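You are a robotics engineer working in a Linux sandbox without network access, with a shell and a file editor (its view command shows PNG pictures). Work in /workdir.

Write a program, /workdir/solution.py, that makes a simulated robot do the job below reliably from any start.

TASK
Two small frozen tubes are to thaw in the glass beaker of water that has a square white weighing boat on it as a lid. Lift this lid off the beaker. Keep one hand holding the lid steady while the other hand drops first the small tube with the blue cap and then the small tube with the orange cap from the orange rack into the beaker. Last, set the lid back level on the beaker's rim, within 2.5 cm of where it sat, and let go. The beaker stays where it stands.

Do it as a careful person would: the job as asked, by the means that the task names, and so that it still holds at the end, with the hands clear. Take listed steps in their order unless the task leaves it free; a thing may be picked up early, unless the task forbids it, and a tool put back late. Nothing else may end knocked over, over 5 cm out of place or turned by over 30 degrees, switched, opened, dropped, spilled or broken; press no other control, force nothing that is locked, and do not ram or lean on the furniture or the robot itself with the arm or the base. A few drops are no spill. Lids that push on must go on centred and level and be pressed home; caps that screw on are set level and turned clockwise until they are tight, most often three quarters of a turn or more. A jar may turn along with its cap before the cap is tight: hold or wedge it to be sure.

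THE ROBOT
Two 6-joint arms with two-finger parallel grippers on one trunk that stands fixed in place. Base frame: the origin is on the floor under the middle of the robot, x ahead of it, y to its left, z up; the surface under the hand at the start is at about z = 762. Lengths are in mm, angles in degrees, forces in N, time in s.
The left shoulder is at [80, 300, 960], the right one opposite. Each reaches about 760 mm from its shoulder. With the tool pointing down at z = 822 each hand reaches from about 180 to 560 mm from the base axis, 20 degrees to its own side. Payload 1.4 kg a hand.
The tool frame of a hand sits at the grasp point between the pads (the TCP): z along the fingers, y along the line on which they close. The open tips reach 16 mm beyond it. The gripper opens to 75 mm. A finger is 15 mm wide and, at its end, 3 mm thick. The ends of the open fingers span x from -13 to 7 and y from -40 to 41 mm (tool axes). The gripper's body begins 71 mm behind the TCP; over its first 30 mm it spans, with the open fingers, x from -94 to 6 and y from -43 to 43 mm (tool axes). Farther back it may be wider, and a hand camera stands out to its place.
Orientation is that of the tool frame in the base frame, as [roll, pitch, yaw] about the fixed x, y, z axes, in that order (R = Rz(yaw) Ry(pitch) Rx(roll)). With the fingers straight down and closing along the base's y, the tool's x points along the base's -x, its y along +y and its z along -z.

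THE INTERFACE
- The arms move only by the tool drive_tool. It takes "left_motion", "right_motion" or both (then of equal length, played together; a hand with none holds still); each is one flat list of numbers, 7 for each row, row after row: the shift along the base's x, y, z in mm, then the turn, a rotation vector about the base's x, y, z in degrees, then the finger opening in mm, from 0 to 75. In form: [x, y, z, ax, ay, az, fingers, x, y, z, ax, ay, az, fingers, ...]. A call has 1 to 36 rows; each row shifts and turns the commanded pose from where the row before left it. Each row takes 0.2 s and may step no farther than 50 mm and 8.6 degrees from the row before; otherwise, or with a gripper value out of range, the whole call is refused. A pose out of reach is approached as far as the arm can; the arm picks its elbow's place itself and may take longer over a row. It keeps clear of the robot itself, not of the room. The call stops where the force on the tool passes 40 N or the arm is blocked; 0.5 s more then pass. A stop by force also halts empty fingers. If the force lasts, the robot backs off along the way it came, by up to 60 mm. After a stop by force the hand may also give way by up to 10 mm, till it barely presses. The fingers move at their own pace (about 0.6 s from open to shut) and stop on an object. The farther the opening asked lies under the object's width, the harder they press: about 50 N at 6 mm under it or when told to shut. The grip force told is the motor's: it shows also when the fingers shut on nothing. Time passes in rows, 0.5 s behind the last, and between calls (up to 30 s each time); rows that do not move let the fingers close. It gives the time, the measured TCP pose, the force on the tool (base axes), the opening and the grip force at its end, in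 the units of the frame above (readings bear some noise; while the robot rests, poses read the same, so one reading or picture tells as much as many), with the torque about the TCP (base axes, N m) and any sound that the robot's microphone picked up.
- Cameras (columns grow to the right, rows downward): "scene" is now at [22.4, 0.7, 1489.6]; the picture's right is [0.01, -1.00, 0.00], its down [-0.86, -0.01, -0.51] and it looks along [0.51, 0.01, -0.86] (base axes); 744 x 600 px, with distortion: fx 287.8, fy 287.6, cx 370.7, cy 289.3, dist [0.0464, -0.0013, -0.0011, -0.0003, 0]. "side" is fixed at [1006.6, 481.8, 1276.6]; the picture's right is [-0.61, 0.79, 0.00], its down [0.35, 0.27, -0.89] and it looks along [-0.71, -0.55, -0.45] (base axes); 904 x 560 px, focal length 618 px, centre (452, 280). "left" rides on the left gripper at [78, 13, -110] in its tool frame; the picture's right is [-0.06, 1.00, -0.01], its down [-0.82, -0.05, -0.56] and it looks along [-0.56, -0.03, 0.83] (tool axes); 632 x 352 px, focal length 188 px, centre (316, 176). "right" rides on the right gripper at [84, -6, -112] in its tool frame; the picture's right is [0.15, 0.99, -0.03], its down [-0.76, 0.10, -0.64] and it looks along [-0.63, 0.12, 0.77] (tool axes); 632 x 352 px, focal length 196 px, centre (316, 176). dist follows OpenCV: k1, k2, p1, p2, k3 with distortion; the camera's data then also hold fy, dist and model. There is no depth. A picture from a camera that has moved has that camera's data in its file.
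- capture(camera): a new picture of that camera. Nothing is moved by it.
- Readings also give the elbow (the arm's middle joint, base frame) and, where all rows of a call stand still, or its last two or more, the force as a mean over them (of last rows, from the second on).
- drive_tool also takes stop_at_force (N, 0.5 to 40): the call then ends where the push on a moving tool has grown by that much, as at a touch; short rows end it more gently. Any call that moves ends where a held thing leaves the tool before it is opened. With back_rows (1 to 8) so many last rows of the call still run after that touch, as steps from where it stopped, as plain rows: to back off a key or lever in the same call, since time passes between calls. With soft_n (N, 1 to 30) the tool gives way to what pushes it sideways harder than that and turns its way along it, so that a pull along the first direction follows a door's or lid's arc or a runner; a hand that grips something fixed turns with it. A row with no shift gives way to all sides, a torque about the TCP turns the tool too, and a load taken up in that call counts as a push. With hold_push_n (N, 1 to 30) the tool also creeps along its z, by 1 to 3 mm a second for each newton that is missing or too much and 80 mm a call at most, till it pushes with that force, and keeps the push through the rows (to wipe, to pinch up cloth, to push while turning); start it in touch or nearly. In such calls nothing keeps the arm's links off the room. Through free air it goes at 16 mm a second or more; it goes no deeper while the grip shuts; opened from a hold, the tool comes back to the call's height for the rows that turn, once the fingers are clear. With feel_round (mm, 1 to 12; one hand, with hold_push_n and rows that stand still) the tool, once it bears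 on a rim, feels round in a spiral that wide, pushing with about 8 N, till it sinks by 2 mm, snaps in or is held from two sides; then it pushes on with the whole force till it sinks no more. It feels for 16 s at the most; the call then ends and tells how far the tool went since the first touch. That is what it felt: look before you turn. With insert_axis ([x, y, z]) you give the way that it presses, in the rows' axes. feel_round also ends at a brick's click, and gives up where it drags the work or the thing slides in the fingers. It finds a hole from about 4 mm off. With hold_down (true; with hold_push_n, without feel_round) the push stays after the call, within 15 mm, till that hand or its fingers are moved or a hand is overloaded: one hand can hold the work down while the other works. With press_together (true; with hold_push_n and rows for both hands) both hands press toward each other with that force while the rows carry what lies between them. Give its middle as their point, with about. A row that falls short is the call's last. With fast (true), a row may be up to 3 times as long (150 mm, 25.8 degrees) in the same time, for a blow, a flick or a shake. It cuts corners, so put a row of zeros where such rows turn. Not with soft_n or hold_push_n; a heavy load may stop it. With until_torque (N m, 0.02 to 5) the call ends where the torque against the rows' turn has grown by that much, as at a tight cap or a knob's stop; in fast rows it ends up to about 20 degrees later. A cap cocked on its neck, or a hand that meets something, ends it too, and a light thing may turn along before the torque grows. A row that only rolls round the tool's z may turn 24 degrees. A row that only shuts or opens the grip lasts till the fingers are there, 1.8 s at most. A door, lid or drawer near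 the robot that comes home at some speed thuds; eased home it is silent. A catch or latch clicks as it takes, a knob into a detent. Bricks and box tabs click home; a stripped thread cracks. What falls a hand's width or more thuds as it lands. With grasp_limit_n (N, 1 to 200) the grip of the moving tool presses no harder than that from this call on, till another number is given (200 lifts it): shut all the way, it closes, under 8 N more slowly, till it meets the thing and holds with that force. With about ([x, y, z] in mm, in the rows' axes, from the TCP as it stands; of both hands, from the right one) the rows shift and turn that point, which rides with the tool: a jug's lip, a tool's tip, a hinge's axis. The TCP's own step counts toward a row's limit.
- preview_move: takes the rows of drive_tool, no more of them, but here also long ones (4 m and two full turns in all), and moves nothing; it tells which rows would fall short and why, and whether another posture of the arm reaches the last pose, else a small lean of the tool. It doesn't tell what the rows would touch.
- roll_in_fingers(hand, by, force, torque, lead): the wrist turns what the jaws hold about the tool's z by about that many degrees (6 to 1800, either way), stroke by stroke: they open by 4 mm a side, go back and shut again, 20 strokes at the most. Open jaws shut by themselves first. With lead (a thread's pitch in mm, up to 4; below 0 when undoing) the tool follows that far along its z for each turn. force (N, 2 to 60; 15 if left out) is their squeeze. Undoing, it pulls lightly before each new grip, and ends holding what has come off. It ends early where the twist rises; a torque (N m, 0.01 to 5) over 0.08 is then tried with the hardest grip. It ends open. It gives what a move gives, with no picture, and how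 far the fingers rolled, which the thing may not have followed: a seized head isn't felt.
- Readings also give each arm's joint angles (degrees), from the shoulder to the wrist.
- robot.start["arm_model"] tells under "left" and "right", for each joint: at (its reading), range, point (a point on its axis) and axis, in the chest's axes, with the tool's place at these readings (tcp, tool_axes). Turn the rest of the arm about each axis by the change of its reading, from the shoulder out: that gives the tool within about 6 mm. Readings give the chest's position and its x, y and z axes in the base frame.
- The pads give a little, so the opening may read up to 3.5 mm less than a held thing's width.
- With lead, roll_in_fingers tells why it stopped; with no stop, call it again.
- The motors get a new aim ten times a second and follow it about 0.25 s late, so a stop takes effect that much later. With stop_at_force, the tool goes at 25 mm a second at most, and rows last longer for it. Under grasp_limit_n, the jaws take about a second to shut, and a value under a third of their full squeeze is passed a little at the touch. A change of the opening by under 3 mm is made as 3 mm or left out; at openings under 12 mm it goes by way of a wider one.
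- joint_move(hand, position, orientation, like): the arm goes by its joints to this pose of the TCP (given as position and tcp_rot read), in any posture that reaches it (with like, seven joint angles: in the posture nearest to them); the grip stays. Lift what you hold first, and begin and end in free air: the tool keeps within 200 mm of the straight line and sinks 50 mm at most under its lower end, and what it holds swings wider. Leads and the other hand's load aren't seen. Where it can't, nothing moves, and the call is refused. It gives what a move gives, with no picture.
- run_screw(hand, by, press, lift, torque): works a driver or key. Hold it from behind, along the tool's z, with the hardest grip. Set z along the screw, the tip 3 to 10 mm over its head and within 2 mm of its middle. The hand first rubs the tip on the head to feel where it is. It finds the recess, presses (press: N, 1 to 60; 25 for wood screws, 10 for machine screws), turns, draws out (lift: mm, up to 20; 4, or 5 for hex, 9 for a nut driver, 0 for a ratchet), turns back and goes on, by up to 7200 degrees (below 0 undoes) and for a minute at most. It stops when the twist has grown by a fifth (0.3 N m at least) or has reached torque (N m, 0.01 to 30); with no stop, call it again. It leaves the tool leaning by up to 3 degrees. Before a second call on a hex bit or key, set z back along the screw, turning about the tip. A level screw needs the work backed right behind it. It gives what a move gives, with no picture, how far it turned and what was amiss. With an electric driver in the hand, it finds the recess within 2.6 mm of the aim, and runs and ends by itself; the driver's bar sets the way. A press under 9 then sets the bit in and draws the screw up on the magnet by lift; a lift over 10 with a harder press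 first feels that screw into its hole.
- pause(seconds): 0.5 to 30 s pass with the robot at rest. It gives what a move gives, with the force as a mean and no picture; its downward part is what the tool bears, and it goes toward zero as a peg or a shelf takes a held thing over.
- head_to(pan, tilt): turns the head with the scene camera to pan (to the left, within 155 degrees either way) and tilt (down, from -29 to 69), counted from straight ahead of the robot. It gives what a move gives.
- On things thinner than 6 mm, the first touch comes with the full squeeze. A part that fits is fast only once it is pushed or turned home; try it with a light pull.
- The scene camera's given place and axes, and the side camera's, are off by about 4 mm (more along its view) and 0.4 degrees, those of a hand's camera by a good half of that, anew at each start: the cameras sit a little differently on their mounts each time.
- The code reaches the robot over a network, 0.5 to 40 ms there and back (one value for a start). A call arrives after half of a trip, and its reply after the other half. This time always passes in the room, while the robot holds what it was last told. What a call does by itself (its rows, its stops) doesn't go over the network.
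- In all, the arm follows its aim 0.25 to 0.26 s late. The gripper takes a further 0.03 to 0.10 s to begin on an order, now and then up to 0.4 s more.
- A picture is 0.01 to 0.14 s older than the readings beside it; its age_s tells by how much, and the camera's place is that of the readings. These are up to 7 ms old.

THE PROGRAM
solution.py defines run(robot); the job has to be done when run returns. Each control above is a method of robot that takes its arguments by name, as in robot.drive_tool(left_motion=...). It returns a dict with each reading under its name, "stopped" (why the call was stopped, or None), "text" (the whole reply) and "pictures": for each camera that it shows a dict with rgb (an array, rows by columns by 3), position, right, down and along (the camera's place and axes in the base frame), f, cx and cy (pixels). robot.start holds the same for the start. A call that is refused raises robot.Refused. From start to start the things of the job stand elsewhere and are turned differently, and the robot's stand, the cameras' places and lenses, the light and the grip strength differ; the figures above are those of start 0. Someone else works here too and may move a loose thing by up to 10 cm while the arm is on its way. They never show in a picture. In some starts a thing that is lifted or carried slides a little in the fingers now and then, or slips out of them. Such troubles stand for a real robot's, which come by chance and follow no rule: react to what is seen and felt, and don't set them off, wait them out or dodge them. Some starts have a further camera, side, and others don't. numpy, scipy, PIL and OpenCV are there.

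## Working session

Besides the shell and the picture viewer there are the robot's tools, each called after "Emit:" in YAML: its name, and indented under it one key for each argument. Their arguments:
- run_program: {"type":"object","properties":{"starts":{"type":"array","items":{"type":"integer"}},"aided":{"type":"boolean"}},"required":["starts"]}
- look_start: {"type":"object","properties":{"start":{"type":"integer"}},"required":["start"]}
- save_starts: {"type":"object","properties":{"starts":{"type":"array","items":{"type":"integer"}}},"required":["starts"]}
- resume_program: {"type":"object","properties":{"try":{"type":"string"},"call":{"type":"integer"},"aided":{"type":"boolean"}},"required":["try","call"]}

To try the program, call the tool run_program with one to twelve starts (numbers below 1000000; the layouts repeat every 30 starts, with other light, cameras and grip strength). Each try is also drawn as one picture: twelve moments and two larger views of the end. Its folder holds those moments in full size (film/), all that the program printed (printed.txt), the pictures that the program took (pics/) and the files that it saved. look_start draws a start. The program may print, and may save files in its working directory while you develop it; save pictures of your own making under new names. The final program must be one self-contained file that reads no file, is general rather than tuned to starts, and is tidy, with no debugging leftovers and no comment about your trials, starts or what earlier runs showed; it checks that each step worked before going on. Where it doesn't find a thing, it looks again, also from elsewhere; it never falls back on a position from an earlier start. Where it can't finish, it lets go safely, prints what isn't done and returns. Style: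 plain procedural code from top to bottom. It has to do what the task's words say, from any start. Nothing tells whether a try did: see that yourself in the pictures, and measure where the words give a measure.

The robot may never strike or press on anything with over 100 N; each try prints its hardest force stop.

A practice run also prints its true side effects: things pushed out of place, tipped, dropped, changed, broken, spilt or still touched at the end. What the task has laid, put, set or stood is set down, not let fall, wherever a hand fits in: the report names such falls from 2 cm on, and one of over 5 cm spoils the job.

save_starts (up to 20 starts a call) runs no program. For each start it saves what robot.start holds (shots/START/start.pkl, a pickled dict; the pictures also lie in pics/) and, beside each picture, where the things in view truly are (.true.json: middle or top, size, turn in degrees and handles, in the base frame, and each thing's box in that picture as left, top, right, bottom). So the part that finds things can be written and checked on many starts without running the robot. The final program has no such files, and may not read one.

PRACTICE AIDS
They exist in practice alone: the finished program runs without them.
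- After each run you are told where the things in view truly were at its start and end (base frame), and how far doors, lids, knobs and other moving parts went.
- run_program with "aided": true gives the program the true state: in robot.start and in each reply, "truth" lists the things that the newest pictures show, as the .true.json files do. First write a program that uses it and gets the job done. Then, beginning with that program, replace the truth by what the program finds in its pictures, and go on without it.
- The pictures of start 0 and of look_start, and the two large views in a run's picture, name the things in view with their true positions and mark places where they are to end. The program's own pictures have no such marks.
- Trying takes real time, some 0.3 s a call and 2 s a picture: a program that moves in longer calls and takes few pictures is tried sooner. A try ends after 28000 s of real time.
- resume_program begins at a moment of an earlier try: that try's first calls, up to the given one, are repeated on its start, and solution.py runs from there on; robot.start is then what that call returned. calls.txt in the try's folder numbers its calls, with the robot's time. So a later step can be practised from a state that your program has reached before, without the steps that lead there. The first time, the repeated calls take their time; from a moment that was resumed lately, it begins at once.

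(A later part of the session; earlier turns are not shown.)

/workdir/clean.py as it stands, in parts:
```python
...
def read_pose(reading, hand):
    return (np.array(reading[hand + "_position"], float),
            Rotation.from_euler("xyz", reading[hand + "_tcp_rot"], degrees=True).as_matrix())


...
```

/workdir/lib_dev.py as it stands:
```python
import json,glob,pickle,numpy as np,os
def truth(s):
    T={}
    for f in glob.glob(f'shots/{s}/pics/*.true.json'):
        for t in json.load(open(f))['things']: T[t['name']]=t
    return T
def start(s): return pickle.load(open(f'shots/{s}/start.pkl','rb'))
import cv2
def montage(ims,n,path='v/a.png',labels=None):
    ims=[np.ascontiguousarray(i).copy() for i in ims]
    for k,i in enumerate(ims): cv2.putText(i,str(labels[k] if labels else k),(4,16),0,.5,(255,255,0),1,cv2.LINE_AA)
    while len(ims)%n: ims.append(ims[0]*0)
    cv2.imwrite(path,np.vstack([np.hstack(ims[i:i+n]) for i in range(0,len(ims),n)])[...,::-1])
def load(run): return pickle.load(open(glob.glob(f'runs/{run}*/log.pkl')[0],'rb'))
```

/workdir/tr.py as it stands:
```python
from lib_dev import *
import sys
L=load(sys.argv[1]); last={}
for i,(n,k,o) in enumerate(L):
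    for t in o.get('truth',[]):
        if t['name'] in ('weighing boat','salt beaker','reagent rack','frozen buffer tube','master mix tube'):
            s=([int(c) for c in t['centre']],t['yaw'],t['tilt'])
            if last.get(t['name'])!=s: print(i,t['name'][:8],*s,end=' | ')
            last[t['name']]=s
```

Emit:
run_program:
  starts: [3,4,6,7,10,11,12,13,14,15,17,19]
  aided: true

```text
start 3: the program ran to its end; ended at 112 s after 77 calls; force stops 0; side effects: none; picture: runs/006_start3/film.png
truly, at the start (base frame, mm): weighing boat middle [598.0, -131.0, 866.0], turned 178.0 degrees; frozen buffer tube middle [663.0, 28.0, 789.0], turned 40.0 degrees; salt beaker middle [598.0, -131.0, 811.0], turned 178.0 degrees; master mix tube middle [670.0, -19.0, 789.0], turned -50.0 degrees; cell suspension tube cap middle [622.0, 198.0, 814.0], turned -99.0 degrees; library tube cap middle [640.0, 242.0, 814.0], turned -93.0 degrees; cell suspension tube middle [622.0, 198.0, 789.0], turned -99.0 degrees; library tube middle [640.0, 242.0, 789.0], turned -93.0 degrees; dna tube cap middle [658.0, 286.0, 814.0], turned -137.0 degrees; dna tube middle [658.0, 286.0, 789.0], turned -137.0 degrees; used tip pot middle [656.0, 387.0, 816.0], turned -84.0 degrees; sample rack middle [658.0, 222.0, 779.0], turned -112.0 degrees; small pipette tip middle [670.0, -377.0, 791.0], turned 14.0 degrees; digest tube cap middle [666.0, 179.0, 814.0], turned -135.0 degrees; fresh tube cap middle [685.0, 224.0, 814.0], turned -129.0 degrees; digest tube middle [666.0, 179.0, 789.0], turned -135.0 degrees
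truly, at the end (base frame, mm): weighing boat middle [598.0, -128.0, 866.0], turned 178.0 degrees; salt beaker middle [598.0, -131.0, 811.0], turned 178.0 degrees; master mix tube middle [606.0, -127.0, 781.0], turned -175.0 degrees; cell suspension tube cap middle [622.0, 198.0, 814.0], turned -99.0 degrees; library tube cap middle [640.0, 242.0, 814.0], turned -93.0 degrees; used tip pot middle [656.0, 387.0, 816.0], turned -84.0 degrees; dna tube cap middle [658.0, 286.0, 814.0], turned -137.0 degrees; cell suspension tube middle [622.0, 198.0, 789.0], turned -99.0 degrees; master mix tube cap middle [598.0, -149.0, 788.0], turned -175.0 degrees; library tube middle [640.0, 242.0, 789.0], turned -93.0 degrees; small pipette tip middle [670.0, -377.0, 791.0], turned 14.0 degrees; dna tube middle [658.0, 286.0, 789.0], turned -137.0 degrees
truly, parts that move: small tip box lid turns from 0 (shut) to 115 (open) degrees: -0 at the start, -0 to -0 on the way, -0 at the end

start 4: the program ran to its end; ended at 116 s after 78 calls; force stops 0; side effects: none; picture: runs/006_start4/film.png
truly, at the start (base frame, mm): weighing boat middle [522.0, -160.0, 864.0], turned -145.0 degrees; frozen buffer tube middle [547.0, 92.0, 788.0], turned -68.0 degrees; salt beaker middle [522.0, -160.0, 809.0], turned -145.0 degrees; master mix tube middle [532.0, 46.0, 788.0], turned -28.0 degrees; library tube cap middle [568.0, 311.0, 812.0], turned -73.0 degrees; cell suspension tube cap middle [567.0, 263.0, 812.0], turned -79.0 degrees; dna tube cap middle [570.0, 359.0, 812.0], turned -117.0 degrees; library tube middle [568.0, 311.0, 788.0], turned -73.0 degrees; cell suspension tube middle [567.0, 263.0, 788.0], turned -79.0 degrees; dna tube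 middle [570.0, 359.0, 788.0], turned -117.0 degrees; sample rack middle [592.0, 298.0, 777.0], turned -92.0 degrees; small tip box lid middle [626.0, -308.0, 823.0], turned to -0.0 degrees (shut 0.0, open 115.0); fresh tube cap middle [616.0, 310.0, 812.0], turned -109.0 degrees; digest tube cap middle [614.0, 262.0, 812.0], turned -115.0 degrees; bead tube cap middle [618.0, 357.0, 812.0], turned -103.0 degrees; fresh tube middle [616.0, 310.0, 788.0], turned -109.0 degrees
truly, at the end (base frame, mm): weighing boat middle [522.0, -161.0, 864.0], turned -145.0 degrees; salt beaker middle [522.0, -160.0, 809.0], turned -145.0 degrees; master mix tube middle [520.0, -163.0, 779.0], turned -18.0 degrees; dna tube cap middle [570.0, 359.0, 812.0], turned -117.0 degrees; library tube cap middle [568.0, 311.0, 812.0], turned -73.0 degrees; cell suspension tube cap middle [567.0, 263.0, 812.0], turned -79.0 degrees; dna tube middle [570.0, 359.0, 788.0], turned -117.0 degrees; library tube middle [568.0, 311.0, 788.0], turned -73.0 degrees; cell suspension tube middle [567.0, 263.0, 788.0], turned -79.0 degrees; master mix tube cap middle [525.0, -140.0, 787.0], turned -18.0 degrees; small tip box lid middle [626.0, -308.0, 823.0], turned to -0.0 degrees (shut 0.0, open 115.0); bead tube cap middle [618.0, 357.0, 812.0], turned -103.0 degrees; fresh tube cap middle [616.0, 310.0, 812.0], turned -109.0 degrees; sample rack middle [592.0, 298.0, 777.0], turned -92.0 degrees; digest tube cap middle [614.0, 262.0, 812.0], turned -115.0 degrees; bead tube middle [618.0, 357.0, 788.0], turned -103.0 degrees
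truly, parts that move: small tip box lid turns from 0 (shut) to 115 (open) degrees: -0 at the start, -0 to -0 on the way, -0 at the end; medium tip box lid turns from 0 (shut) to 115 (open) degrees: 105.1 at the start, 105.1 to 105.1 on the way, 105.1 at the end; large tip box lid turns from 0 (shut) to 115 (open) degrees: 105.2 at the start, 105.2 to 105.2 on the way, 105.2 at the end; top tube drawer slides from 0 (shut) to 440 (open) mm: 0 at the start, 0 to 0 on the way, 0 at the end

start 6: the program ran to its end; ended at 124 s after 79 calls; force stops 0; side effects: none; picture: runs/006_start6/film.png
truly, at the start (base frame, mm): weighing boat middle [579.0, -138.0, 860.0], turned -77.0 degrees; frozen buffer tube middle [484.0, 227.0, 784.0], turned 167.0 degrees; salt beaker middle [579.0, -138.0, 805.0], turned -77.0 degrees; master mix tube middle [521.0, 195.0, 784.0], turned 19.0 degrees; water blank tube cap middle [448.0, 258.0, 808.0], turned -66.0 degrees; cell suspension tube cap middle [357.0, 354.0, 808.0], turned -26.0 degrees; primer tube cap middle [480.0, 294.0, 808.0], turned -52.0 degrees; digest tube cap middle [387.0, 391.0, 808.0], turned -62.0 degrees; water blank tube middle [448.0, 258.0, 784.0], turned -66.0 degrees; cell suspension tube middle [357.0, 354.0, 784.0], turned -26.0 degrees; primer tube middle [480.0, 294.0, 784.0], turned -52.0 degrees; frozen buffer tube cap middle [484.0, 227.0, 808.0], turned 167.0 degrees; library tube cap middle [320.0, 385.0, 808.0], turned -20.0 degrees; digest tube middle [387.0, 391.0, 784.0], turned -62.0 degrees; light balance tube cap middle [516.0, 263.0, 808.0], turned -58.0 degrees; fresh tube cap middle [350.0, 422.0, 808.0], turned -56.0 degrees
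truly, at the end (base frame, mm): weighing boat middle [582.0, -138.0, 860.0], turned -76.0 degrees; salt beaker middle [579.0, -138.0, 805.0], turned -77.0 degrees; master mix tube middle [583.0, -129.0, 774.0], turned 71.0 degrees; library tube cap middle [320.0, 385.0, 808.0], turned -20.0 degrees; cell suspension tube cap middle [357.0, 354.0, 808.0], turned -26.0 degrees; dna tube cap middle [282.0, 415.0, 808.0], turned -64.0 degrees; fresh tube cap middle [350.0, 422.0, 808.0], turned -56.0 degrees; digest tube cap middle [387.0, 391.0, 808.0], turned -62.0 degrees; bead tube cap middle [313.0, 452.0, 808.0], turned -50.0 degrees; library tube middle [320.0, 385.0, 784.0], turned -20.0 degrees; cell suspension tube middle [357.0, 354.0, 784.0], turned -26.0 degrees; dna tube middle [282.0, 415.0, 784.0], turned -64.0 degrees; sample rack middle [344.0, 395.0, 773.0], turned -39.0 degrees; fresh tube middle [350.0, 422.0, 784.0], turned -56.0 degrees; digest tube middle [387.0, 391.0, 784.0], turned -62.0 degrees; bead tube middle [313.0, 452.0, 784.0], turned -50.0 degrees
truly, parts that move: small tip box lid turns from 0 (shut) to 115 (open) degrees: -0 at the start, -0 to -0 on the way, -0 at the end; top tube drawer slides from 0 (shut) to 440 (open) mm: 0 at the start, 0 to 0 on the way, 0 at the end

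start 7: the program ran to its end; ended at 130 s after 88 calls; force stops 0; side effects: none; picture: runs/006_start7/film.png
truly, at the start (base frame, mm): weighing boat middle [470.0, -175.0, 854.0], turned 52.0 degrees; frozen buffer tube middle [638.0, 76.0, 778.0], turned -150.0 degrees; salt beaker middle [470.0, -175.0, 799.0], turned 52.0 degrees; master mix tube middle [653.0, 30.0, 778.0], turned 128.0 degrees; dna tube cap middle [609.0, 350.0, 802.0], turned -107.0 degrees; library tube cap middle [615.0, 302.0, 802.0], turned -63.0 degrees; cell suspension tube cap middle [622.0, 255.0, 802.0], turned -69.0 degrees; cell suspension tube middle [622.0, 255.0, 778.0], turned -69.0 degrees; bead tube cap middle [656.0, 357.0, 802.0], turned -93.0 degrees; fresh tube cap middle [663.0, 309.0, 802.0], turned -99.0 degrees; sample rack middle [641.0, 294.0, 767.0], turned -82.0 degrees; water blank tube cap middle [623.0, 121.0, 802.0], turned -97.0 degrees; water blank tube middle [623.0, 121.0, 778.0], turned -97.0 degrees
truly, at the end (base frame, mm): weighing boat middle [521.0, -255.0, 764.0], turned 43.0 degrees; salt beaker middle [470.0, -175.0, 799.0], turned 52.0 degrees; master mix tube middle [489.0, -170.0, 825.0], turned 99.0 degrees; master mix tube cap middle [494.0, -169.0, 849.0], turned 99.0 degrees; frozen buffer tube cap middle [480.0, -172.0, 802.0], turned -179.0 degrees; dna tube cap middle [609.0, 350.0, 802.0], turned -107.0 degrees; library tube cap middle [615.0, 302.0, 802.0], turned -63.0 degrees; dna tube middle [609.0, 350.0, 778.0], turned -107.0 degrees; cell suspension tube cap middle [622.0, 255.0, 802.0], turned -69.0 degrees; library tube middle [615.0, 302.0, 778.0], turned -63.0 degrees; cell suspension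 tube middle [622.0, 255.0, 778.0], turned -69.0 degrees; bead tube cap middle [656.0, 357.0, 802.0], turned -93.0 degrees; sample rack middle [641.0, 294.0, 767.0], turned -82.0 degrees
truly, parts that move: small tip box lid turns from 0 (shut) to 115 (open) degrees: -0 at the start, -0 to -0 on the way, -0 at the end; top tube drawer slides from 0 (shut) to 440 (open) mm: 0 at the start, 0 to 0 on the way, 0 at the end; medium tip box lid turns from 0 (shut) to 115 (open) degrees: 105.1 at the start, 105.1 to 105.1 on the way, 105.1 at the end

start 10: the program ran to its end; ended at 121 s after 81 calls; force stops 0; side effects: none; picture: runs/006_start10/film.png
truly, at the start (base frame, mm): weighing boat middle [484.0, -199.0, 867.0], turned -73.0 degrees; frozen buffer tube middle [536.0, 205.0, 790.0], turned -16.0 degrees; salt beaker middle [484.0, -199.0, 812.0], turned -73.0 degrees; master mix tube middle [544.0, 157.0, 790.0], turned -132.0 degrees; water blank tube cap middle [528.0, 252.0, 815.0], turned -105.0 degrees; cell suspension tube cap middle [524.0, 384.0, 815.0], turned -70.0 degrees; water blank tube middle [528.0, 252.0, 790.0], turned -105.0 degrees; frozen buffer tube cap middle [536.0, 205.0, 815.0], turned -16.0 degrees; primer tube cap middle [575.0, 260.0, 815.0], turned -91.0 degrees; primer tube middle [575.0, 260.0, 790.0], turned -91.0 degrees; sample rack middle [543.0, 422.0, 780.0], turned -83.0 degrees; digest tube middle [572.0, 390.0, 790.0], turned -106.0 degrees; light balance tube cap middle [584.0, 213.0, 815.0], turned -97.0 degrees; master mix tube cap middle [544.0, 157.0, 815.0], turned -132.0 degrees; dna tube cap middle [511.0, 479.0, 815.0], turned -108.0 degrees; reagent rack middle [562.0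, 197.0, 780.0], turned -80.0 degrees
truly, at the end (base frame, mm): weighing boat middle [486.0, -198.0, 867.0], turned -74.0 degrees; salt beaker middle [484.0, -199.0, 812.0], turned -73.0 degrees; master mix tube middle [491.0, -190.0, 782.0], turned -114.0 degrees; cell suspension tube cap middle [524.0, 384.0, 815.0], turned -70.0 degrees; library tube cap middle [518.0, 431.0, 815.0], turned -64.0 degrees; water blank tube cap middle [528.0, 251.0, 815.0], turned -105.0 degrees; cell suspension tube middle [524.0, 384.0, 790.0], turned -70.0 degrees; library tube middle [518.0, 431.0, 790.0], turned -64.0 degrees; water blank tube middle [528.0, 251.0, 790.0], turned -105.0 degrees; digest tube cap middle [572.0, 390.0, 815.0], turned -106.0 degrees; fresh tube cap middle [565.0, 437.0, 815.0], turned -100.0 degrees; sample rack middle [543.0, 422.0, 780.0], turned -83.0 degrees; primer tube cap middle [575.0, 259.0, 815.0], turned -91.0 degrees; fresh tube middle [565.0, 437.0, 790.0], turned -100.0 degrees; primer tube middle [575.0, 259.0, 790.0], turned -91.0 degrees; bead tube middle [559.0, 485.0, 790.0], turned -94.0 degrees
truly, parts that move: small tip box lid turns from 0 (shut) to 115 (open) degrees: -0 at the start, -0 to -0 on the way, -0 at the end

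start 11: the program ran to its end; ended at 114 s after 78 calls; force stops 0; side effects: none; picture: runs/006_start11/film.png
truly, at the start (base frame, mm): weighing boat middle [532.0, -145.0, 868.0], turned 62.0 degrees; frozen buffer tube middle [559.0, 72.0, 792.0], turned 0.0 degrees; salt beaker middle [532.0, -145.0, 813.0], turned 62.0 degrees; master mix tube middle [594.0, 41.0, 792.0], turned -177.0 degrees; dna tube cap middle [400.0, 282.0, 816.0], turned -73.0 degrees; bead tube cap middle [435.0, 314.0, 816.0], turned -59.0 degrees; library tube cap middle [432.0, 246.0, 816.0], turned -29.0 degrees; dna tube middle [400.0, 282.0, 792.0], turned -73.0 degrees; fresh tube cap middle [467.0, 278.0, 816.0], turned -65.0 degrees; bead tube middle [435.0, 314.0, 792.0], turned -59.0 degrees; library tube middle [432.0, 246.0, 792.0], turned -29.0 degrees; fresh tube middle [467.0, 278.0, 792.0], turned -65.0 degrees; sample rack middle [458.0, 253.0, 781.0], turned -48.0 degrees; cell suspension tube cap middle [464.0, 210.0, 816.0], turned -35.0 degrees; digest tube cap middle [499.0, 242.0, 816.0], turned -71.0 degrees; cell suspension tube middle [464.0, 210.0, 792.0], turned -35.0 degrees
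truly, at the end (base frame, mm): weighing boat middle [533.0, -144.0, 868.0], turned 62.0 degrees; salt beaker middle [532.0, -145.0, 813.0], turned 62.0 degrees; master mix tube middle [530.0, -147.0, 778.0], turned -136.0 degrees; used tip pot middle [314.0, 446.0, 818.0], turned -51.0 degrees; dna tube cap middle [400.0, 282.0, 816.0], turned -73.0 degrees; bead tube cap middle [435.0, 314.0, 816.0], turned -59.0 degrees; dna tube middle [400.0, 282.0, 792.0], turned -73.0 degrees; library tube cap middle [432.0, 246.0, 816.0], turned -29.0 degrees; bead tube middle [435.0, 314.0, 792.0], turned -59.0 degrees; fresh tube cap middle [467.0, 278.0, 816.0], turned -65.0 degrees; library tube middle [432.0, 246.0, 792.0], turned -29.0 degrees; fresh tube middle [467.0, 278.0, 792.0], turned -65.0 degrees; cell suspension tube cap middle [464.0, 210.0, 816.0], turned -35.0 degrees; sample rack middle [458.0, 253.0, 781.0], turned -48.0 degrees; digest tube cap middle [499.0, 242.0, 816.0], turned -71.0 degrees; cell suspension tube middle [464.0, 210.0, 792.0], turned -35.0 degrees
truly, parts that move: small tip box lid turns from 0 (shut) to 115 (open) degrees: -0 at the start, -0 to -0 on the way, -0 at the end

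start 12: the program ran to its end; ended at 112 s after 77 calls; force stops 0; side effects: none; picture: runs/006_start12/film.png
truly, at the start (base frame, mm): weighing boat middle [525.0, -90.0, 857.0], turned -172.0 degrees; frozen buffer tube middle [531.0, 106.0, 781.0], turned 31.0 degrees; salt beaker middle [525.0, -90.0, 802.0], turned -172.0 degrees; master mix tube middle [563.0, 70.0, 781.0], turned 141.0 degrees; library tube cap middle [395.0, 271.0, 805.0], turned -27.0 degrees; dna tube cap middle [362.0, 306.0, 805.0], turned -71.0 degrees; fresh tube cap middle [430.0, 304.0, 805.0], turned -63.0 degrees; bead tube cap middle [397.0, 339.0, 805.0], turned -57.0 degrees; cell suspension tube cap middle [428.0, 236.0, 805.0], turned -33.0 degrees; digest tube cap middle [463.0, 269.0, 805.0], turned -69.0 degrees; library tube middle [395.0, 271.0, 781.0], turned -27.0 degrees; dna tube middle [362.0, 306.0, 781.0], turned -71.0 degrees; fresh tube middle [430.0, 304.0, 781.0], turned -63.0 degrees; bead tube middle [397.0, 339.0, 781.0], turned -57.0 degrees; sample rack middle [421.0, 279.0, 770.0], turned -46.0 degrees; cell suspension tube middle [428.0, 236.0, 781.0], turned -33.0 degrees
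truly, at the end (base frame, mm): weighing boat middle [525.0, -92.0, 857.0], turned -173.0 degrees; salt beaker middle [525.0, -90.0, 802.0], turned -172.0 degrees; master mix tube middle [517.0, -91.0, 772.0], turned 116.0 degrees; dna tube cap middle [362.0, 306.0, 805.0], turned -71.0 degrees; bead tube cap middle [397.0, 339.0, 805.0], turned -57.0 degrees; library tube cap middle [395.0, 271.0, 805.0], turned -27.0 degrees; dna tube middle [362.0, 306.0, 781.0], turned -71.0 degrees; fresh tube cap middle [430.0, 304.0, 805.0], turned -63.0 degrees; bead tube middle [397.0, 339.0, 781.0], turned -57.0 degrees; library tube middle [395.0, 271.0, 781.0], turned -27.0 degrees; cell suspension tube cap middle [428.0, 236.0, 805.0], turned -33.0 degrees; fresh tube middle [430.0, 304.0, 781.0], turned -63.0 degrees; digest tube cap middle [463.0, 269.0, 805.0], turned -69.0 degrees; sample rack middle [421.0, 279.0, 770.0], turned -46.0 degrees; used tip pot middle [405.0, 514.0, 807.0], turned -52.0 degrees; cell suspension tube middle [428.0, 236.0, 781.0], turned -33.0 degrees

start 13: the program ran to its end; ended at 115 s after 78 calls; force stops 0; side effects: none; picture: runs/006_start13/film.png
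truly, at the start (base frame, mm): weighing boat middle [489.0, -134.0, 867.0], turned -83.0 degrees; frozen buffer tube middle [542.0, 130.0, 791.0], turned 149.0 degrees; salt beaker middle [489.0, -134.0, 812.0], turned -83.0 degrees; master mix tube middle [550.0, 83.0, 791.0], turned -116.0 degrees; cell suspension tube cap middle [530.0, 306.0, 816.0], turned -70.0 degrees; library tube cap middle [525.0, 354.0, 816.0], turned -64.0 degrees; cell suspension tube middle [530.0, 306.0, 791.0], turned -70.0 degrees; library tube middle [525.0, 354.0, 791.0], turned -64.0 degrees; dna tube cap middle [519.0, 402.0, 816.0], turned -108.0 degrees; dna tube middle [519.0, 402.0, 791.0], turned -108.0 degrees; sample rack middle [550.0, 345.0, 780.0], turned -83.0 degrees; water blank tube cap middle [534.0, 177.0, 816.0], turned -105.0 degrees; digest tube cap middle [578.0, 312.0, 816.0], turned -106.0 degrees; fresh tube cap middle [573.0, 359.0, 816.0], turned -100.0 degrees; water blank tube middle [534.0, 177.0, 791.0], turned -105.0 degrees; digest tube middle [578.0, 312.0, 791.0], turned -106.0 degrees
truly, at the end (base frame, mm): weighing boat middle [489.0, -133.0, 867.0], turned -83.0 degrees; salt beaker middle [489.0, -134.0, 812.0], turned -83.0 degrees; master mix tube middle [476.0, -138.0, 784.0], turned -172.0 degrees; dna tube cap middle [519.0, 402.0, 816.0], turned -108.0 degrees; library tube cap middle [525.0, 354.0, 816.0], turned -64.0 degrees; cell suspension tube cap middle [530.0, 306.0, 816.0], turned -70.0 degrees; dna tube middle [519.0, 402.0, 791.0], turned -108.0 degrees; library tube middle [525.0, 354.0, 791.0], turned -64.0 degrees; cell suspension tube middle [530.0, 306.0, 791.0], turned -70.0 degrees; bead tube cap middle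 [567.0, 407.0, 816.0], turned -94.0 degrees; fresh tube cap middle [573.0, 359.0, 816.0], turned -100.0 degrees; sample rack middle [550.0, 345.0, 780.0], turned -83.0 degrees; digest tube cap middle [578.0, 312.0, 816.0], turned -106.0 degrees; water blank tube cap middle [533.0, 177.0, 816.0], turned -105.0 degrees; bead tube middle [567.0, 407.0, 791.0], turned -94.0 degrees; fresh tube middle [573.0, 359.0, 791.0], turned -100.0 degrees
truly, parts that move: small tip box lid turns from 0 (shut) to 115 (open) degrees: -0 at the start, -0 to -0 on the way, -0 at the end

start 14: the program ran to its end; ended at 123 s after 77 calls; force stops 0; side effects: none; picture: runs/006_start14/film.png
truly, at the start (base frame, mm): weighing boat middle [615.0, -134.0, 865.0], turned -83.0 degrees; frozen buffer tube middle [533.0, 190.0, 789.0], turned -5.0 degrees; salt beaker middle [615.0, -134.0, 810.0], turned -83.0 degrees; master mix tube middle [562.0, 152.0, 789.0], turned -7.0 degrees; cell suspension tube cap middle [428.0, 334.0, 814.0], turned -35.0 degrees; library tube cap middle [396.0, 369.0, 814.0], turned -29.0 degrees; cell suspension tube middle [428.0, 334.0, 789.0], turned -35.0 degrees; digest tube cap middle [464.0, 366.0, 814.0], turned -71.0 degrees; library tube middle [396.0, 369.0, 789.0], turned -29.0 degrees; fresh tube cap middle [432.0, 401.0, 814.0], turned -65.0 degrees; dna tube cap middle [364.0, 405.0, 814.0], turned -73.0 degrees; sample rack middle [422.0, 377.0, 778.0], turned -48.0 degrees; digest tube middle [464.0, 366.0, 789.0], turned -71.0 degrees; water blank tube cap middle [503.0, 228.0, 814.0], turned -78.0 degrees; fresh tube middle [432.0, 401.0, 789.0], turned -65.0 degrees; dna tube middle [364.0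, 405.0, 789.0], turned -73.0 degrees
truly, at the end (base frame, mm): weighing boat middle [615.0, -135.0, 865.0], turned -83.0 degrees; salt beaker middle [615.0, -134.0, 810.0], turned -83.0 degrees; master mix tube middle [612.0, -135.0, 781.0], turned 18.0 degrees; dna tube cap middle [364.0, 405.0, 814.0], turned -73.0 degrees; library tube cap middle [396.0, 369.0, 814.0], turned -29.0 degrees; cell suspension tube cap middle [428.0, 334.0, 814.0], turned -35.0 degrees; bead tube cap middle [400.0, 437.0, 814.0], turned -59.0 degrees; dna tube middle [364.0, 405.0, 789.0], turned -73.0 degrees; fresh tube cap middle [432.0, 401.0, 814.0], turned -65.0 degrees; library tube middle [396.0, 369.0, 789.0], turned -29.0 degrees; digest tube cap middle [464.0, 366.0, 814.0], turned -71.0 degrees; cell suspension tube middle [428.0, 334.0, 789.0], turned -35.0 degrees; bead tube middle [400.0, 437.0, 789.0], turned -59.0 degrees; sample rack middle [422.0, 377.0, 778.0], turned -48.0 degrees; fresh tube middle [432.0, 401.0, 789.0], turned -65.0 degrees; digest tube middle [464.0, 366.0, 789.0], turned -71.0 degrees
truly, parts that move: small tip box lid turns from 0 (shut) to 115 (open) degrees: -0 at the start, -0 to -0 on the way, -0 at the end

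start 15: the program ran to its end; ended at 126 s after 83 calls; force stops 0; side effects: none; picture: runs/006_start15/film.png
truly, at the start (base frame, mm): weighing boat middle [514.0, -49.0, 852.0], turned -138.0 degrees; frozen buffer tube middle [433.0, 267.0, 776.0], turned 115.0 degrees; salt beaker middle [514.0, -49.0, 797.0], turned -138.0 degrees; master mix tube middle [476.0, 245.0, 776.0], turned 8.0 degrees; water blank tube cap middle [390.0, 288.0, 800.0], turned -51.0 degrees; frozen buffer tube cap middle [433.0, 267.0, 800.0], turned 115.0 degrees; water blank tube middle [390.0, 288.0, 776.0], turned -51.0 degrees; cell suspension tube cap middle [310.0, 372.0, 800.0], turned -22.0 degrees; master mix tube cap middle [476.0, 245.0, 800.0], turned 8.0 degrees; primer tube cap middle [411.0, 331.0, 800.0], turned -37.0 degrees; library tube cap middle [271.0, 400.0, 800.0], turned -16.0 degrees; cell suspension tube middle [310.0, 372.0, 776.0], turned -22.0 degrees; light balance tube cap middle [454.0, 310.0, 800.0], turned -43.0 degrees; primer tube middle [411.0, 331.0, 776.0], turned -37.0 degrees; reagent rack middle [454.0, 283.0, 765.0], turned -26.0 degrees; library tube middle [271.0, 400.0, 776.0], turned -16.0 degrees
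truly, at the end (base frame, mm): weighing boat middle [514.0, -49.0, 852.0], turned -138.0 degrees; salt beaker middle [511.0, -50.0, 797.0], turned -141.0 degrees; master mix tube middle [516.0, -54.0, 775.0], turned -22.0 degrees; cell suspension tube cap middle [310.0, 372.0, 800.0], turned -22.0 degrees; library tube cap middle [271.0, 400.0, 800.0], turned -16.0 degrees; digest tube cap middle [338.0, 411.0, 800.0], turned -58.0 degrees; fresh tube cap middle [299.0, 439.0, 800.0], turned -52.0 degrees; dna tube cap middle [232.0, 427.0, 800.0], turned -60.0 degrees; cell suspension tube middle [310.0, 372.0, 776.0], turned -22.0 degrees; bead tube cap middle [259.0, 466.0, 800.0], turned -46.0 degrees; water blank tube cap middle [389.0, 288.0, 800.0], turned -52.0 degrees; library tube middle [271.0, 400.0, 776.0], turned -16.0 degrees; primer tube cap middle [411.0, 331.0, 800.0], turned -38.0 degrees; digest tube middle [338.0, 411.0, 776.0], turned -58.0 degrees; sample rack middle [294.0, 412.0, 765.0], turned -35.0 degrees; fresh tube middle [299.0, 439.0, 776.0], turned -52.0 degrees
truly, parts that move: small tip box lid turns from 0 (shut) to 115 (open) degrees: -0 at the start, -0 to -0 on the way, -0 at the end

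start 17: the program ran to its end; ended at 124 s after 82 calls; force stops 0; side effects: none; picture: runs/006_start17/film.png
truly, at the start (base frame, mm): weighing boat middle [476.0, -163.0, 860.0], turned -35.0 degrees; frozen buffer tube middle [492.0, 113.0, 784.0], turned -28.0 degrees; salt beaker middle [476.0, -163.0, 805.0], turned -35.0 degrees; master mix tube middle [487.0, 66.0, 784.0], turned -155.0 degrees; library tube cap middle [474.0, 321.0, 808.0], turned -61.0 degrees; cell suspension tube cap middle [482.0, 273.0, 808.0], turned -67.0 degrees; dna tube cap middle [466.0, 368.0, 808.0], turned -105.0 degrees; library tube middle [474.0, 321.0, 784.0], turned -61.0 degrees; cell suspension tube middle [482.0, 273.0, 784.0], turned -67.0 degrees; dna tube middle [466.0, 368.0, 784.0], turned -105.0 degrees; fresh tube cap middle [521.0, 329.0, 808.0], turned -97.0 degrees; sample rack middle [500.0, 313.0, 773.0], turned -80.0 degrees; digest tube cap middle [530.0, 281.0, 808.0], turned -103.0 degrees; fresh tube middle [521.0, 329.0, 784.0], turned -97.0 degrees; digest tube middle [530.0, 281.0, 784.0], turned -103.0 degrees; bead tube middle [513.0, 376.0, 784.0], turned -91.0 degrees
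truly, at the end (base frame, mm): weighing boat middle [477.0, -162.0, 860.0], turned -35.0 degrees; salt beaker middle [478.0, -160.0, 805.0], turned -36.0 degrees; master mix tube middle [474.0, -160.0, 779.0], turned 165.0 degrees; dna tube cap middle [466.0, 368.0, 808.0], turned -105.0 degrees; library tube cap middle [474.0, 321.0, 808.0], turned -61.0 degrees; cell suspension tube cap middle [482.0, 273.0, 808.0], turned -67.0 degrees; dna tube middle [466.0, 368.0, 784.0], turned -105.0 degrees; library tube middle [474.0, 321.0, 784.0], turned -61.0 degrees; bead tube cap middle [513.0, 376.0, 808.0], turned -91.0 degrees; cell suspension tube middle [482.0, 273.0, 784.0], turned -67.0 degrees; fresh tube cap middle [521.0, 329.0, 808.0], turned -97.0 degrees; sample rack middle [500.0, 313.0, 773.0], turned -80.0 degrees; digest tube cap middle [530.0, 281.0, 808.0], turned -103.0 degrees; water blank tube cap middle [497.0, 161.0, 808.0], turned -121.0 degrees; frozen buffer tube cap middle [482.0, -176.0, 770.0], turned 24.0 degrees; water blank tube middle [497.0, 161.0, 784.0], turned -121.0 degrees
truly, parts that move: small tip box lid turns from 0 (shut) to 115 (open) degrees: -0 at the start, -0 to -0 on the way, -0 at the end; medium tip box lid turns from 0 (shut) to 115 (open) degrees: 105.1 at the start, 105.1 to 105.1 on the way, 105.1 at the end

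start 19: the program ran to its end; ended at 117 s after 76 calls; force stops 0; side effects: none; picture: runs/006_start19/film.png
truly, at the start (base frame, mm): weighing boat middle [634.0, -140.0, 850.0], turned -101.0 degrees; frozen buffer tube middle [537.0, 184.0, 774.0], turned 142.0 degrees; salt beaker middle [634.0, -140.0, 795.0], turned -101.0 degrees; master mix tube middle [567.0, 147.0, 774.0], turned -21.0 degrees; cell suspension tube cap middle [422.0, 306.0, 798.0], turned -34.0 degrees; library tube cap middle [389.0, 341.0, 798.0], turned -28.0 degrees; water blank tube cap middle [506.0, 221.0, 798.0], turned -76.0 degrees; cell suspension tube middle [422.0, 306.0, 774.0], turned -34.0 degrees; frozen buffer tube cap middle [537.0, 184.0, 798.0], turned 142.0 degrees; dna tube cap middle [356.0, 376.0, 798.0], turned -72.0 degrees; library tube middle [389.0, 341.0, 774.0], turned -28.0 degrees; water blank tube middle [506.0, 221.0, 774.0], turned -76.0 degrees; digest tube cap middle [457.0, 339.0, 798.0], turned -70.0 degrees; master mix tube cap middle [567.0, 147.0, 798.0], turned -21.0 degrees; dna tube middle [356.0, 376.0, 774.0], turned -72.0 degrees; fresh tube cap middle [424.0, 374.0, 798.0], turned -64.0 degrees
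truly, at the end (base frame, mm): weighing boat middle [635.0, -142.0, 850.0], turned -101.0 degrees; salt beaker middle [634.0, -140.0, 795.0], turned -101.0 degrees; master mix tube middle [636.0, -131.0, 765.0], turned 11.0 degrees; dna tube cap middle [356.0, 376.0, 798.0], turned -72.0 degrees; library tube cap middle [389.0, 341.0, 798.0], turned -28.0 degrees; bead tube cap middle [391.0, 409.0, 798.0], turned -58.0 degrees; dna tube middle [356.0, 376.0, 774.0], turned -72.0 degrees; fresh tube cap middle [424.0, 374.0, 798.0], turned -64.0 degrees; cell suspension tube cap middle [422.0, 306.0, 798.0], turned -34.0 degrees; library tube middle [389.0, 341.0, 774.0], turned -28.0 degrees; bead tube middle [391.0, 409.0, 774.0], turned -58.0 degrees; digest tube cap middle [457.0, 339.0, 798.0], turned -70.0 degrees; fresh tube middle [424.0, 374.0, 774.0], turned -64.0 degrees; cell suspension tube middle [422.0, 306.0, 774.0], turned -34.0 degrees; sample rack middle [415.0, 348.0, 763.0], turned -47.0 degrees; digest tube middle [457.0, 339.0, 774.0], turned -70.0 degrees
truly, parts that move: small tip box lid turns from 0 (shut) to 115 (open) degrees: -0 at the start, -0 to -0 on the way, -0 at the end
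```

```bash
cd /workdir && grep -H '!!' runs/006*/dev.txt | cut -c1-300; python3 tr.py 006_start7; echo; sed -E 's/ +/ /g; s/ q \[[^]]*\]//; s/ F \[[^]]*\]//' runs/006_start7/dev.txt | grep -v fit | cut -c1-130 | sed -n '1,22p;62,100p'; tail -3 runs/006_start7/calls.txt | cut -c1-200
```

```text
0 weighing [470, -175, 854] 52.0 0 | 0 frozen b [638, 76, 778] -150.0 0 | 0 salt bea [470, -175, 799] 52.0 0 | 0 master m [653, 30, 778] 128.0 0 | 6 reagent  [665, 72, 767] -72.0 0 | 15 weighing [467, -178, 856] 52.0 2 | 18 weighing [468, -178, 885] 52.0 2 | 21 weighing [483, -355, 881] 28.0 2 | 32 frozen b [638, 75, 778] -150.0 0 | 34 frozen b [622, 81, 848] -150.0 1 | 34 master m [652, 30, 778] 128.0 0 | 34 reagent  [664, 72, 767] -72.0 0 | 36 frozen b [435, -134, 888] -178.0 5 | 38 frozen b [469, -174, 883] -178.0 2 | 39 frozen b [469, -173, 814] -178.0 2 | 42 frozen b [469, -173, 778] -178.0 1 | 43 frozen b [469, -173, 778] -178.0 0 | 55 master m [654, 29, 778] 128.0 1 | 57 master m [638, 36, 848] 128.0 1 | 59 master m [433, -131, 890] 103.0 12 | 61 master m [469, -173, 882] 103.0 3 | 62 frozen b [470, -174, 778] -178.0 3 | 62 master m [471, -175, 827] 103.0 2 | 63 master m [471, -176, 827] 103.0 2 | 64 frozen b [471, -175, 778] -178.0 5 | 64 master m [473, -178, 827] 103.0 1 | 65 frozen b [471, -175, 778] -178.0 4 | 66 frozen b [471, -175, 778] -178.0 3 | 66 master m [472, -178, 827] 103.0 1 | 67 frozen b [471, -175, 778] -178.0 2 | 67 master m [472, -177, 826] 103.0 1 | 70 frozen b [470, -174, 778] -178.0 0 | 70 master m [472, -176, 827] 103.0 0 | 76 weighing [468, -177, 881] 52.0 1 | 78 weighing [478, -172, 866] 53.0 6 | 78 master m [479, -172, 826] 103.0 7 | 79 weighing [478, -171, 866] 53.0 7 | 79 master m [479, -171, 826] 103.0 6 | 80 weighing [478, -170, 865] 53.0 7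 | 80 master m [480, -170, 826] 103.0 5 | 81 weighing [478, -170, 865] 53.0 8 | 81 master m [480, -170, 826] 102.0 5 | 82 weighing [477, -171, 865] 53.0 9 | 82 master m [480, -170, 826] 101.0 4 | 83 weighing [476, -172, 865] 53.0 8 | 83 master m [480, -170, 826] 99.0 3 | 84 master m [480, -170, 826] 99.0 2 | 85 weighing [489, -189, 861] 45.0 17 | 85 master m [489, -171, 825] 99.0 13 | 86 weighing [521, -255, 764] 43.0 0 | 86 master m [489, -170, 825] 99.0 14 | 
[1] move right 2.8 to [ 294.9 -349.9 1012. ] err [-0.9 -0.6 1. ] w 75.0 
[2] move left 4.9 to [ 294.9 349.9 1012. ] err [ 1.1 -0.2 0.5] w 75.0 
[4] survey ['LID'] (array([ 465.5, -174.6, 872. ]), np.float64(52.0))
[5] survey ['RACK'] (array([662.1, 70. , 788. ]), np.float64(108.1))
[6] move right 9.7 to [ 427.3 -186.4 937. ] err [ 0.6 -0.5 -0.7] w 75.0 
[7] measure right ['LID'] (array([ 466.1, -180.3, 866. ]), np.float64(48.2)) twist [ 1.6 0.9 -0.3]
[8] move right 14.5 to [ 427.5 -222.4 909.7] err [-0.3 1.7 -0.9] w 36.0 
[9] measure right ['LID'] (array([ 468.7, -177.4, 866.4]), np.float64(48.5)) twist [ 2.1 -0.3 -0.6]
[10] move right 16.7 to [ 436.3 -212.9 889. ] err [0.4 1.2 0.3] w 36.0 
[11] measure right ['LID'] (array([ 469.5, -177.3, 866.2]), np.float64(48.7)) twist [ 2. -0.7 -0.7]
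[12] move right 18.8 to [ 442.9 -206.5 868.5] err [-1.2 -0.3 -1.1] w 36.0 
[13] measure right ['LID'] (array([ 469.9, -176.6, 866.4]), np.float64(48.8)) twist [ 1.9 -1. -0.8]
[15] fingers right (0.0, 15.0) 2.4 13.4
[18] move right 24.3 to [ 442.4 -206. 897.7] err [ 0.6 -0.3 -1. ] w 2.4 
[21] move right 28.1 to [ 446.6 -374.6 897.7] err [ 0.9 1.1 -0.6] w 2.4 
[23] move left 33.1 to [624.7 84.3 888. ] err [0.5 2. 1.7] w 75.0 
[24] measure left ['RACK'] (array([663.6, 69.7, 781.6]), np.float64(110.3)) twist [-2. 0.1 1.6]
[24] caps [([60, 24], [93, 93, 91]), ([12, 24], [12, 37, 69]), ([60, -24], [90, 49, 66]), ([12, -24], [51, 52, 54]), ([-36, 24], [
[25] move left 35.2 to [617.8 80.1 848.7] err [-0.1 -0.1 -0.7] w 36.0 
[26] measure left ['RACK'] (array([663.3, 69.7, 781.6]), np.float64(110.3)) twist [-2.2 0.1 1.6]
[27] move left 37.4 to [625.4 77. 827.4] err [-0.6 0.1 0.3] w 36.0 
[28] measure left ['RACK'] (array([663.3, 69.3, 781.5]), np.float64(110.3)) twist [-2.3 0.1 1.6]
[79] move right 116.4 to [ 442.4 -206. 867.7] err [8.5 4.8 9.8] w 2.4 
[80] move right 118.2 to [ 442.4 -206. 867.7] err [8.5 4.7 9.3] w 2.6 
[81] move right 119.9 to [ 442.4 -206. 867.7] err [8.8 5. 8.3] w 2.6 
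[82] move right 121.6 to [ 442.4 -206. 867.7] err [7.8 5. 7.6] w 2.7 
[83] move right 123.3 to [ 442.4 -206. 867.7] err [7.2 2.9 7.7] w 2.6 
[85] fingers right (36.0,) 35.5 0.1
[86] move right 127.2 to [ 430.7 -219.1 909.1] err [-7.2 -1.8 -5.6] w 35.5 
[87] measure right ['LID'] None twist [ 1.9 -1. -0.8]
[88] move right 130.4 to [ 294.9 -349.9 1012. ] err [-5.9 -0.4 -1.9] w 35.5 
86 127.2 s drive_tool
87 127.2 s capture
88 130.4 s drive_tool
```

```bash
cd /workdir && for s in 15 17; do python3 tr.py 006_start$s; echo; echo; done
```

```text
0 weighing [514, -49, 852] -138.0 0 | 0 frozen b [433, 267, 776] 115.0 0 | 0 salt bea [514, -49, 797] -138.0 0 | 0 master m [476, 245, 776] 8.0 0 | 0 reagent  [454, 283, 765] -26.0 0 | 15 weighing [514, -50, 853] -138.0 1 | 18 weighing [513, -51, 882] -138.0 1 | 21 weighing [574, -218, 886] -157.0 1 | 32 frozen b [433, 265, 776] 115.0 2 | 34 frozen b [418, 267, 849] 115.0 2 | 36 weighing [574, -219, 886] -157.0 1 | 36 frozen b [450, -10, 889] 82.0 15 | 38 frozen b [506, -55, 885] 83.0 4 | 39 frozen b [506, -54, 816] 83.0 4 | 40 weighing [574, -218, 886] -157.0 1 | 42 frozen b [505, -51, 776] 83.0 2 | 43 frozen b [505, -51, 776] 83.0 0 | 48 weighing [574, -219, 886] -157.0 1 | 54 master m [476, 244, 777] 8.0 1 | 56 master m [459, 246, 850] 8.0 1 | 56 reagent  [454, 283, 765] -27.0 0 | 58 master m [450, -9, 890] -22.0 15 | 60 master m [509, -55, 889] -22.0 3 | 61 frozen b [506, -52, 776] 83.0 3 | 61 master m [513, -57, 824] -22.0 2 | 62 frozen b [506, -52, 776] 83.0 6 | 62 master m [514, -59, 824] -23.0 2 | 63 frozen b [505, -51, 776] 83.0 4 | 63 master m [513, -57, 824] -22.0 2 | 64 weighing [574, -218, 886] -157.0 1 | 64 frozen b [506, -52, 776] 83.0 6 | 64 master m [514, -59, 824] -22.0 2 | 65 weighing [574, -219, 886] -157.0 1 |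 65 frozen b [505, -51, 776] 83.0 4 | 65 master m [512, -57, 824] -23.0 2 | 69 frozen b [502, -43, 766] 116.0 77 | 69 master m [519, -53, 775] -15.0 41 | 70 weighing [575, -219, 885] -157.0 1 | 70 frozen b [499, -42, 766] 114.0 78 | 70 salt bea [511, -50, 797] -141.0 0 | 70 master m [516, -54, 775] -22.0 41 | 71 weighing [574, -219, 886] -157.0 1 | 75 weighing [512, -51, 882] -138.0 1 | 77 weighing [515, -49, 856] -138.0 1 | 78 weighing [514, -49, 853] -138.0 1 | 80 weighing [514, -49, 852] -138.0 0 | 

0 weighing [476, -163, 860] -35.0 0 | 0 frozen b [492, 113, 784] -28.0 0 | 0 salt bea [476, -163, 805] -35.0 0 | 0 master m [487, 66, 784] -155.0 0 | 15 weighing [477, -163, 861] -35.0 2 | 18 weighing [477, -162, 889] -35.0 2 | 21 weighing [498, -343, 890] -59.0 2 | 23 reagent  [515, 99, 773] -96.0 0 | 31 frozen b [492, 113, 784] -27.0 0 | 33 frozen b [476, 119, 857] -27.0 0 | 33 reagent  [514, 99, 773] -96.0 0 | 35 frozen b [436, -102, 892] -52.0 10 | 37 frozen b [481, -154, 880] -52.0 2 | 38 frozen b [484, -157, 815] -52.0 2 | 41 frozen b [485, -156, 784] -51.0 0 | 41 salt bea [478, -160, 805] -36.0 0 | 54 master m [487, 65, 784] -155.0 0 | 56 master m [475, 72, 858] -155.0 0 | 58 master m [435, -101, 892] -174.0 10 | 60 master m [482, -154, 884] -174.0 3 | 61 frozen b [487, -159, 784] -52.0 12 | 61 master m [491, -165, 833] -174.0 6 | 62 frozen b [488, -159, 784] -52.0 13 | 62 master m [493, -165, 832] -174.0 6 | 63 frozen b [486, -157, 784] -52.0 8 | 63 master m [490, -163, 832] -174.0 5 | 64 frozen b [486, -157, 784] -52.0 12 | 64 master m [492, -165, 831] -174.0 6 | 65 frozen b [486, -157, 784] -52.0 15 | 65 master m [494, -166, 831] -174.0 7 | 66 frozen b [485, -155, 784] -52.0 12 | 66 master m [492, -164, 831] -174.0 6 | 69 master m [474, -160, 779] 164.0 99 | 70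 master m [474, -160, 779] 165.0 99 | 75 weighing [478, -163, 892] -35.0 2 | 77 weighing [477, -163, 862] -35.0 2 | 79 weighing [477, -162, 860] -35.0 0 | 
```

```bash
cd /workdir && cat > scan.py <<'E'
from lib_dev import *
import sys
from clean import *
for d in sorted(sum([glob.glob(f'runs/{a}*') for a in sys.argv[1:]],[])):
    try: L=pickle.load(open(d+'/log.pkl','rb'))
    except: continue
    first={}; out={}
    for i,(n,k,o) in enumerate(L):
        for t in o.get('truth',[]):
            c=np.array(t['centre']); first.setdefault(t['name'],c)
            m=np.linalg.norm(c-first[t['name']])
            if m>4 and t['name'] not in out: out[t['name']]=(i,int(m))
    rel=[]
    last=None
    for i,(n,k,o) in enumerate(L):
        if 'left_position' not in o: continue
        for t in o.get('truth',[]):
            for h,names,w in (('left',('frozen buffer tube','master mix tube'),14),('right',('weighing boat',),5)):
                if t['name'] in names and o[h+'_width']<w:
                    p=read_pose(o,h); r=(np.array(t['centre'])-p[0])@p[1]
                    if np.linalg.norm(r)<55: rel.append((t['name'][:3],r))
    spread={n:int(np.ptp([r for m,r in rel if m==n],axis=0).max()) for n in set(m for m,_ in rel)}
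    print(d[5:],{k[:10]:v for k,v in out.items() if not k.startswith(('weigh','frozen','master'))},[(k[:3],v) for k,v in out.items() if k in('weighing boat','frozen buffer tube','master mix tube')],spread)
E
python3 scan.py 004 005 006; python3 - <<'E'
from lib_dev import *
L=load('006_start7'); print(L[40][2].keys()); print([t for t in L[0][2]['truth'] if t['name'] in ('frozen buffer tube','frozen buffer tube cap','salt beaker')])
print(sorted(set((t['name'],tuple(int(x) for x in t.get('size',[]))) for s in (0,1,7) for t in truth(s).values() if 'tube' not in t['name'])))
E
```

```text
004_start9 {'medium pip': (7, 48), 'small pipe': (17, 33), 'large pipe': (22, 48)} [('wei', (19, 34)), ('fro', (34, 76)), ('mas', (57, 74))] {'mas': 5, 'fro': 6, 'wei': 5}
005_start0 {'small pipe': (6, 48), 'medium pip': (6, 48), 'large pipe': (21, 47)} [('wei', (18, 30)), ('fro', (33, 72)), ('mas', (56, 75))] {'mas': 8, 'fro': 8, 'wei': 4}
005_start1 {} [('wei', (18, 29)), ('fro', (35, 74)), ('mas', (57, 76))] {'mas': 6, 'fro': 4, 'wei': 7}
005_start16 {'small pipe': (0, 34), 'medium pip': (0, 48), 'large pipe': (78, 48)} [('wei', (18, 28)), ('fro', (33, 70)), ('mas', (57, 74))] {'mas': 34, 'fro': 3, 'wei': 2}
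005_start18 {'small pipe': (41, 48)} [('wei', (18, 30)), ('fro', (34, 76)), ('mas', (61, 75))] {'mas': 11, 'fro': 11, 'wei': 4}
005_start2 {'medium pip': (0, 48), 'large pipe': (2, 48), 'small pipe': (6, 47)} [('wei', (18, 28)), ('fro', (35, 74)), ('mas', (57, 73))] {'mas': 5, 'fro': 6, 'wei': 5}
005_start3 {'small pipe': (8, 47), 'medium pip': (22, 48), 'salt beake': (40, 71), 'water blan': (49, 61), 'reagent ra': (49, 46), 'primer tub': (49, 61), 'light bala': (49, 50), 'blue ladde': (83, 65)} [('wei', (19, 32)), ('fro', (34, 72)), ('mas', (49, 36))] {'fro': 31, 'wei': 6}
005_start5 {'reagent ra': (55, 5), 'water blan': (55, 4), 'primer tub': (57, 4)} [('wei', (20, 30)), ('fro', (35, 78)), ('mas', (55, 4))] {'mas': 1, 'fro': 1, 'wei': 3}
005_start8 {'small pipe': (46, 47), 'reagent ra': (60, 4), 'light bala': (60, 4), 'water blan': (60, 4), 'primer tub': (60, 4), 'blue ladde': (62, 4)} [('wei', (24, 30)), ('fro', (37, 4)), ('mas', (60, 5))] {'mas': 35, 'fro': 6, 'wei': 5}
006_start10 {'small pipe': (6, 48), 'medium pip': (8, 48), 'large pipe': (21, 48)} [('wei', (18, 28)), ('fro', (33, 75)), ('mas', (55, 75))] {'mas': 9, 'fro': 9, 'wei': 9}
006_start11 {'small pipe': (6, 48)} [('wei', (18, 28)), ('fro', (34, 73)), ('mas', (56, 72))] {'mas': 2, 'fro': 2, 'wei': 4}
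006_start12 {} [('wei', (18, 29)), ('fro', (33, 73)), ('mas', (55, 75))] {'mas': 5, 'fro': 6, 'wei': 4}
006_start13 {'small pipe': (6, 48), 'medium pip': (8, 48)} [('wei', (18, 29)), ('fro', (33, 72)), ('mas', (55, 78))] {'mas': 39, 'fro': 5, 'wei': 2}
006_start14 {'small pipe': (40, 47)} [('wei', (19, 28)), ('fro', (34, 75)), ('mas', (56, 75))] {'mas': 2, 'fro': 3, 'wei': 2}
006_start15 {'small pipe': (40, 47)} [('wei', (18, 30)), ('fro', (34, 74)), ('mas', (56, 75))] {'mas': 7, 'fro': 7, 'wei': 2}
006_start17 {'medium pip': (21, 34)} [('wei', (18, 29)), ('fro', (33, 74)), ('mas', (56, 75))] {'mas': 10, 'fro': 13, 'wei': 1}
006_start19 {'small pipe': (39, 48)} [('wei', (18, 26)), ('fro', (33, 75)), ('mas', (55, 76))] {'mas': 2, 'fro': 4, 'wei': 5}
006_start3 {'small pipe': (8, 47), 'medium pip': (21, 48)} [('wei', (18, 32)), ('fro', (33, 71)), ('mas', (56, 72))] {'mas': 3, 'fro': 2, 'wei': 6}
006_start4 {'large pipe': (21, 33)} [('wei', (18, 28)), ('fro', (34, 73)), ('mas', (57, 77))] {'mas': 3, 'fro': 4, 'wei': 8}
006_start6 {'small pipe': (37, 48), 'medium pip': (38, 48)} [('wei', (18, 30)), ('fro', (34, 75)), ('mas', (56, 76))] {'mas': 8, 'fro': 8, 'wei': 3}
006_start7 {} [('wei', (15, 4)), ('fro', (34, 71)), ('mas', (57, 71))] {'mas': 4, 'fro': 3, 'wei': 4}
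dict_keys(['stopped', 'text', 'taken', 'truth', 'pictures'])
[{'name': 'frozen buffer tube', 'centre': [638.0, 76.0, 778.0], 'size': [11.0, 11.0, 40.0], 'yaw': -150.0, 'tilt': 0, 'foot_top_z': [758.0, 798.0]}, {'name': 'salt beaker', 'centre': [470.0, -175.0, 799.0], 'size': [68.0, 68.0, 90.0], 'yaw': 52.0, 'tilt': 0, 'foot_top_z': [754.0, 844.0]}]
[('salt beaker', (68, 68, 90)), ('sample rack', (152, 80, 26)), ('weighing boat', (80, 80, 20))]
```

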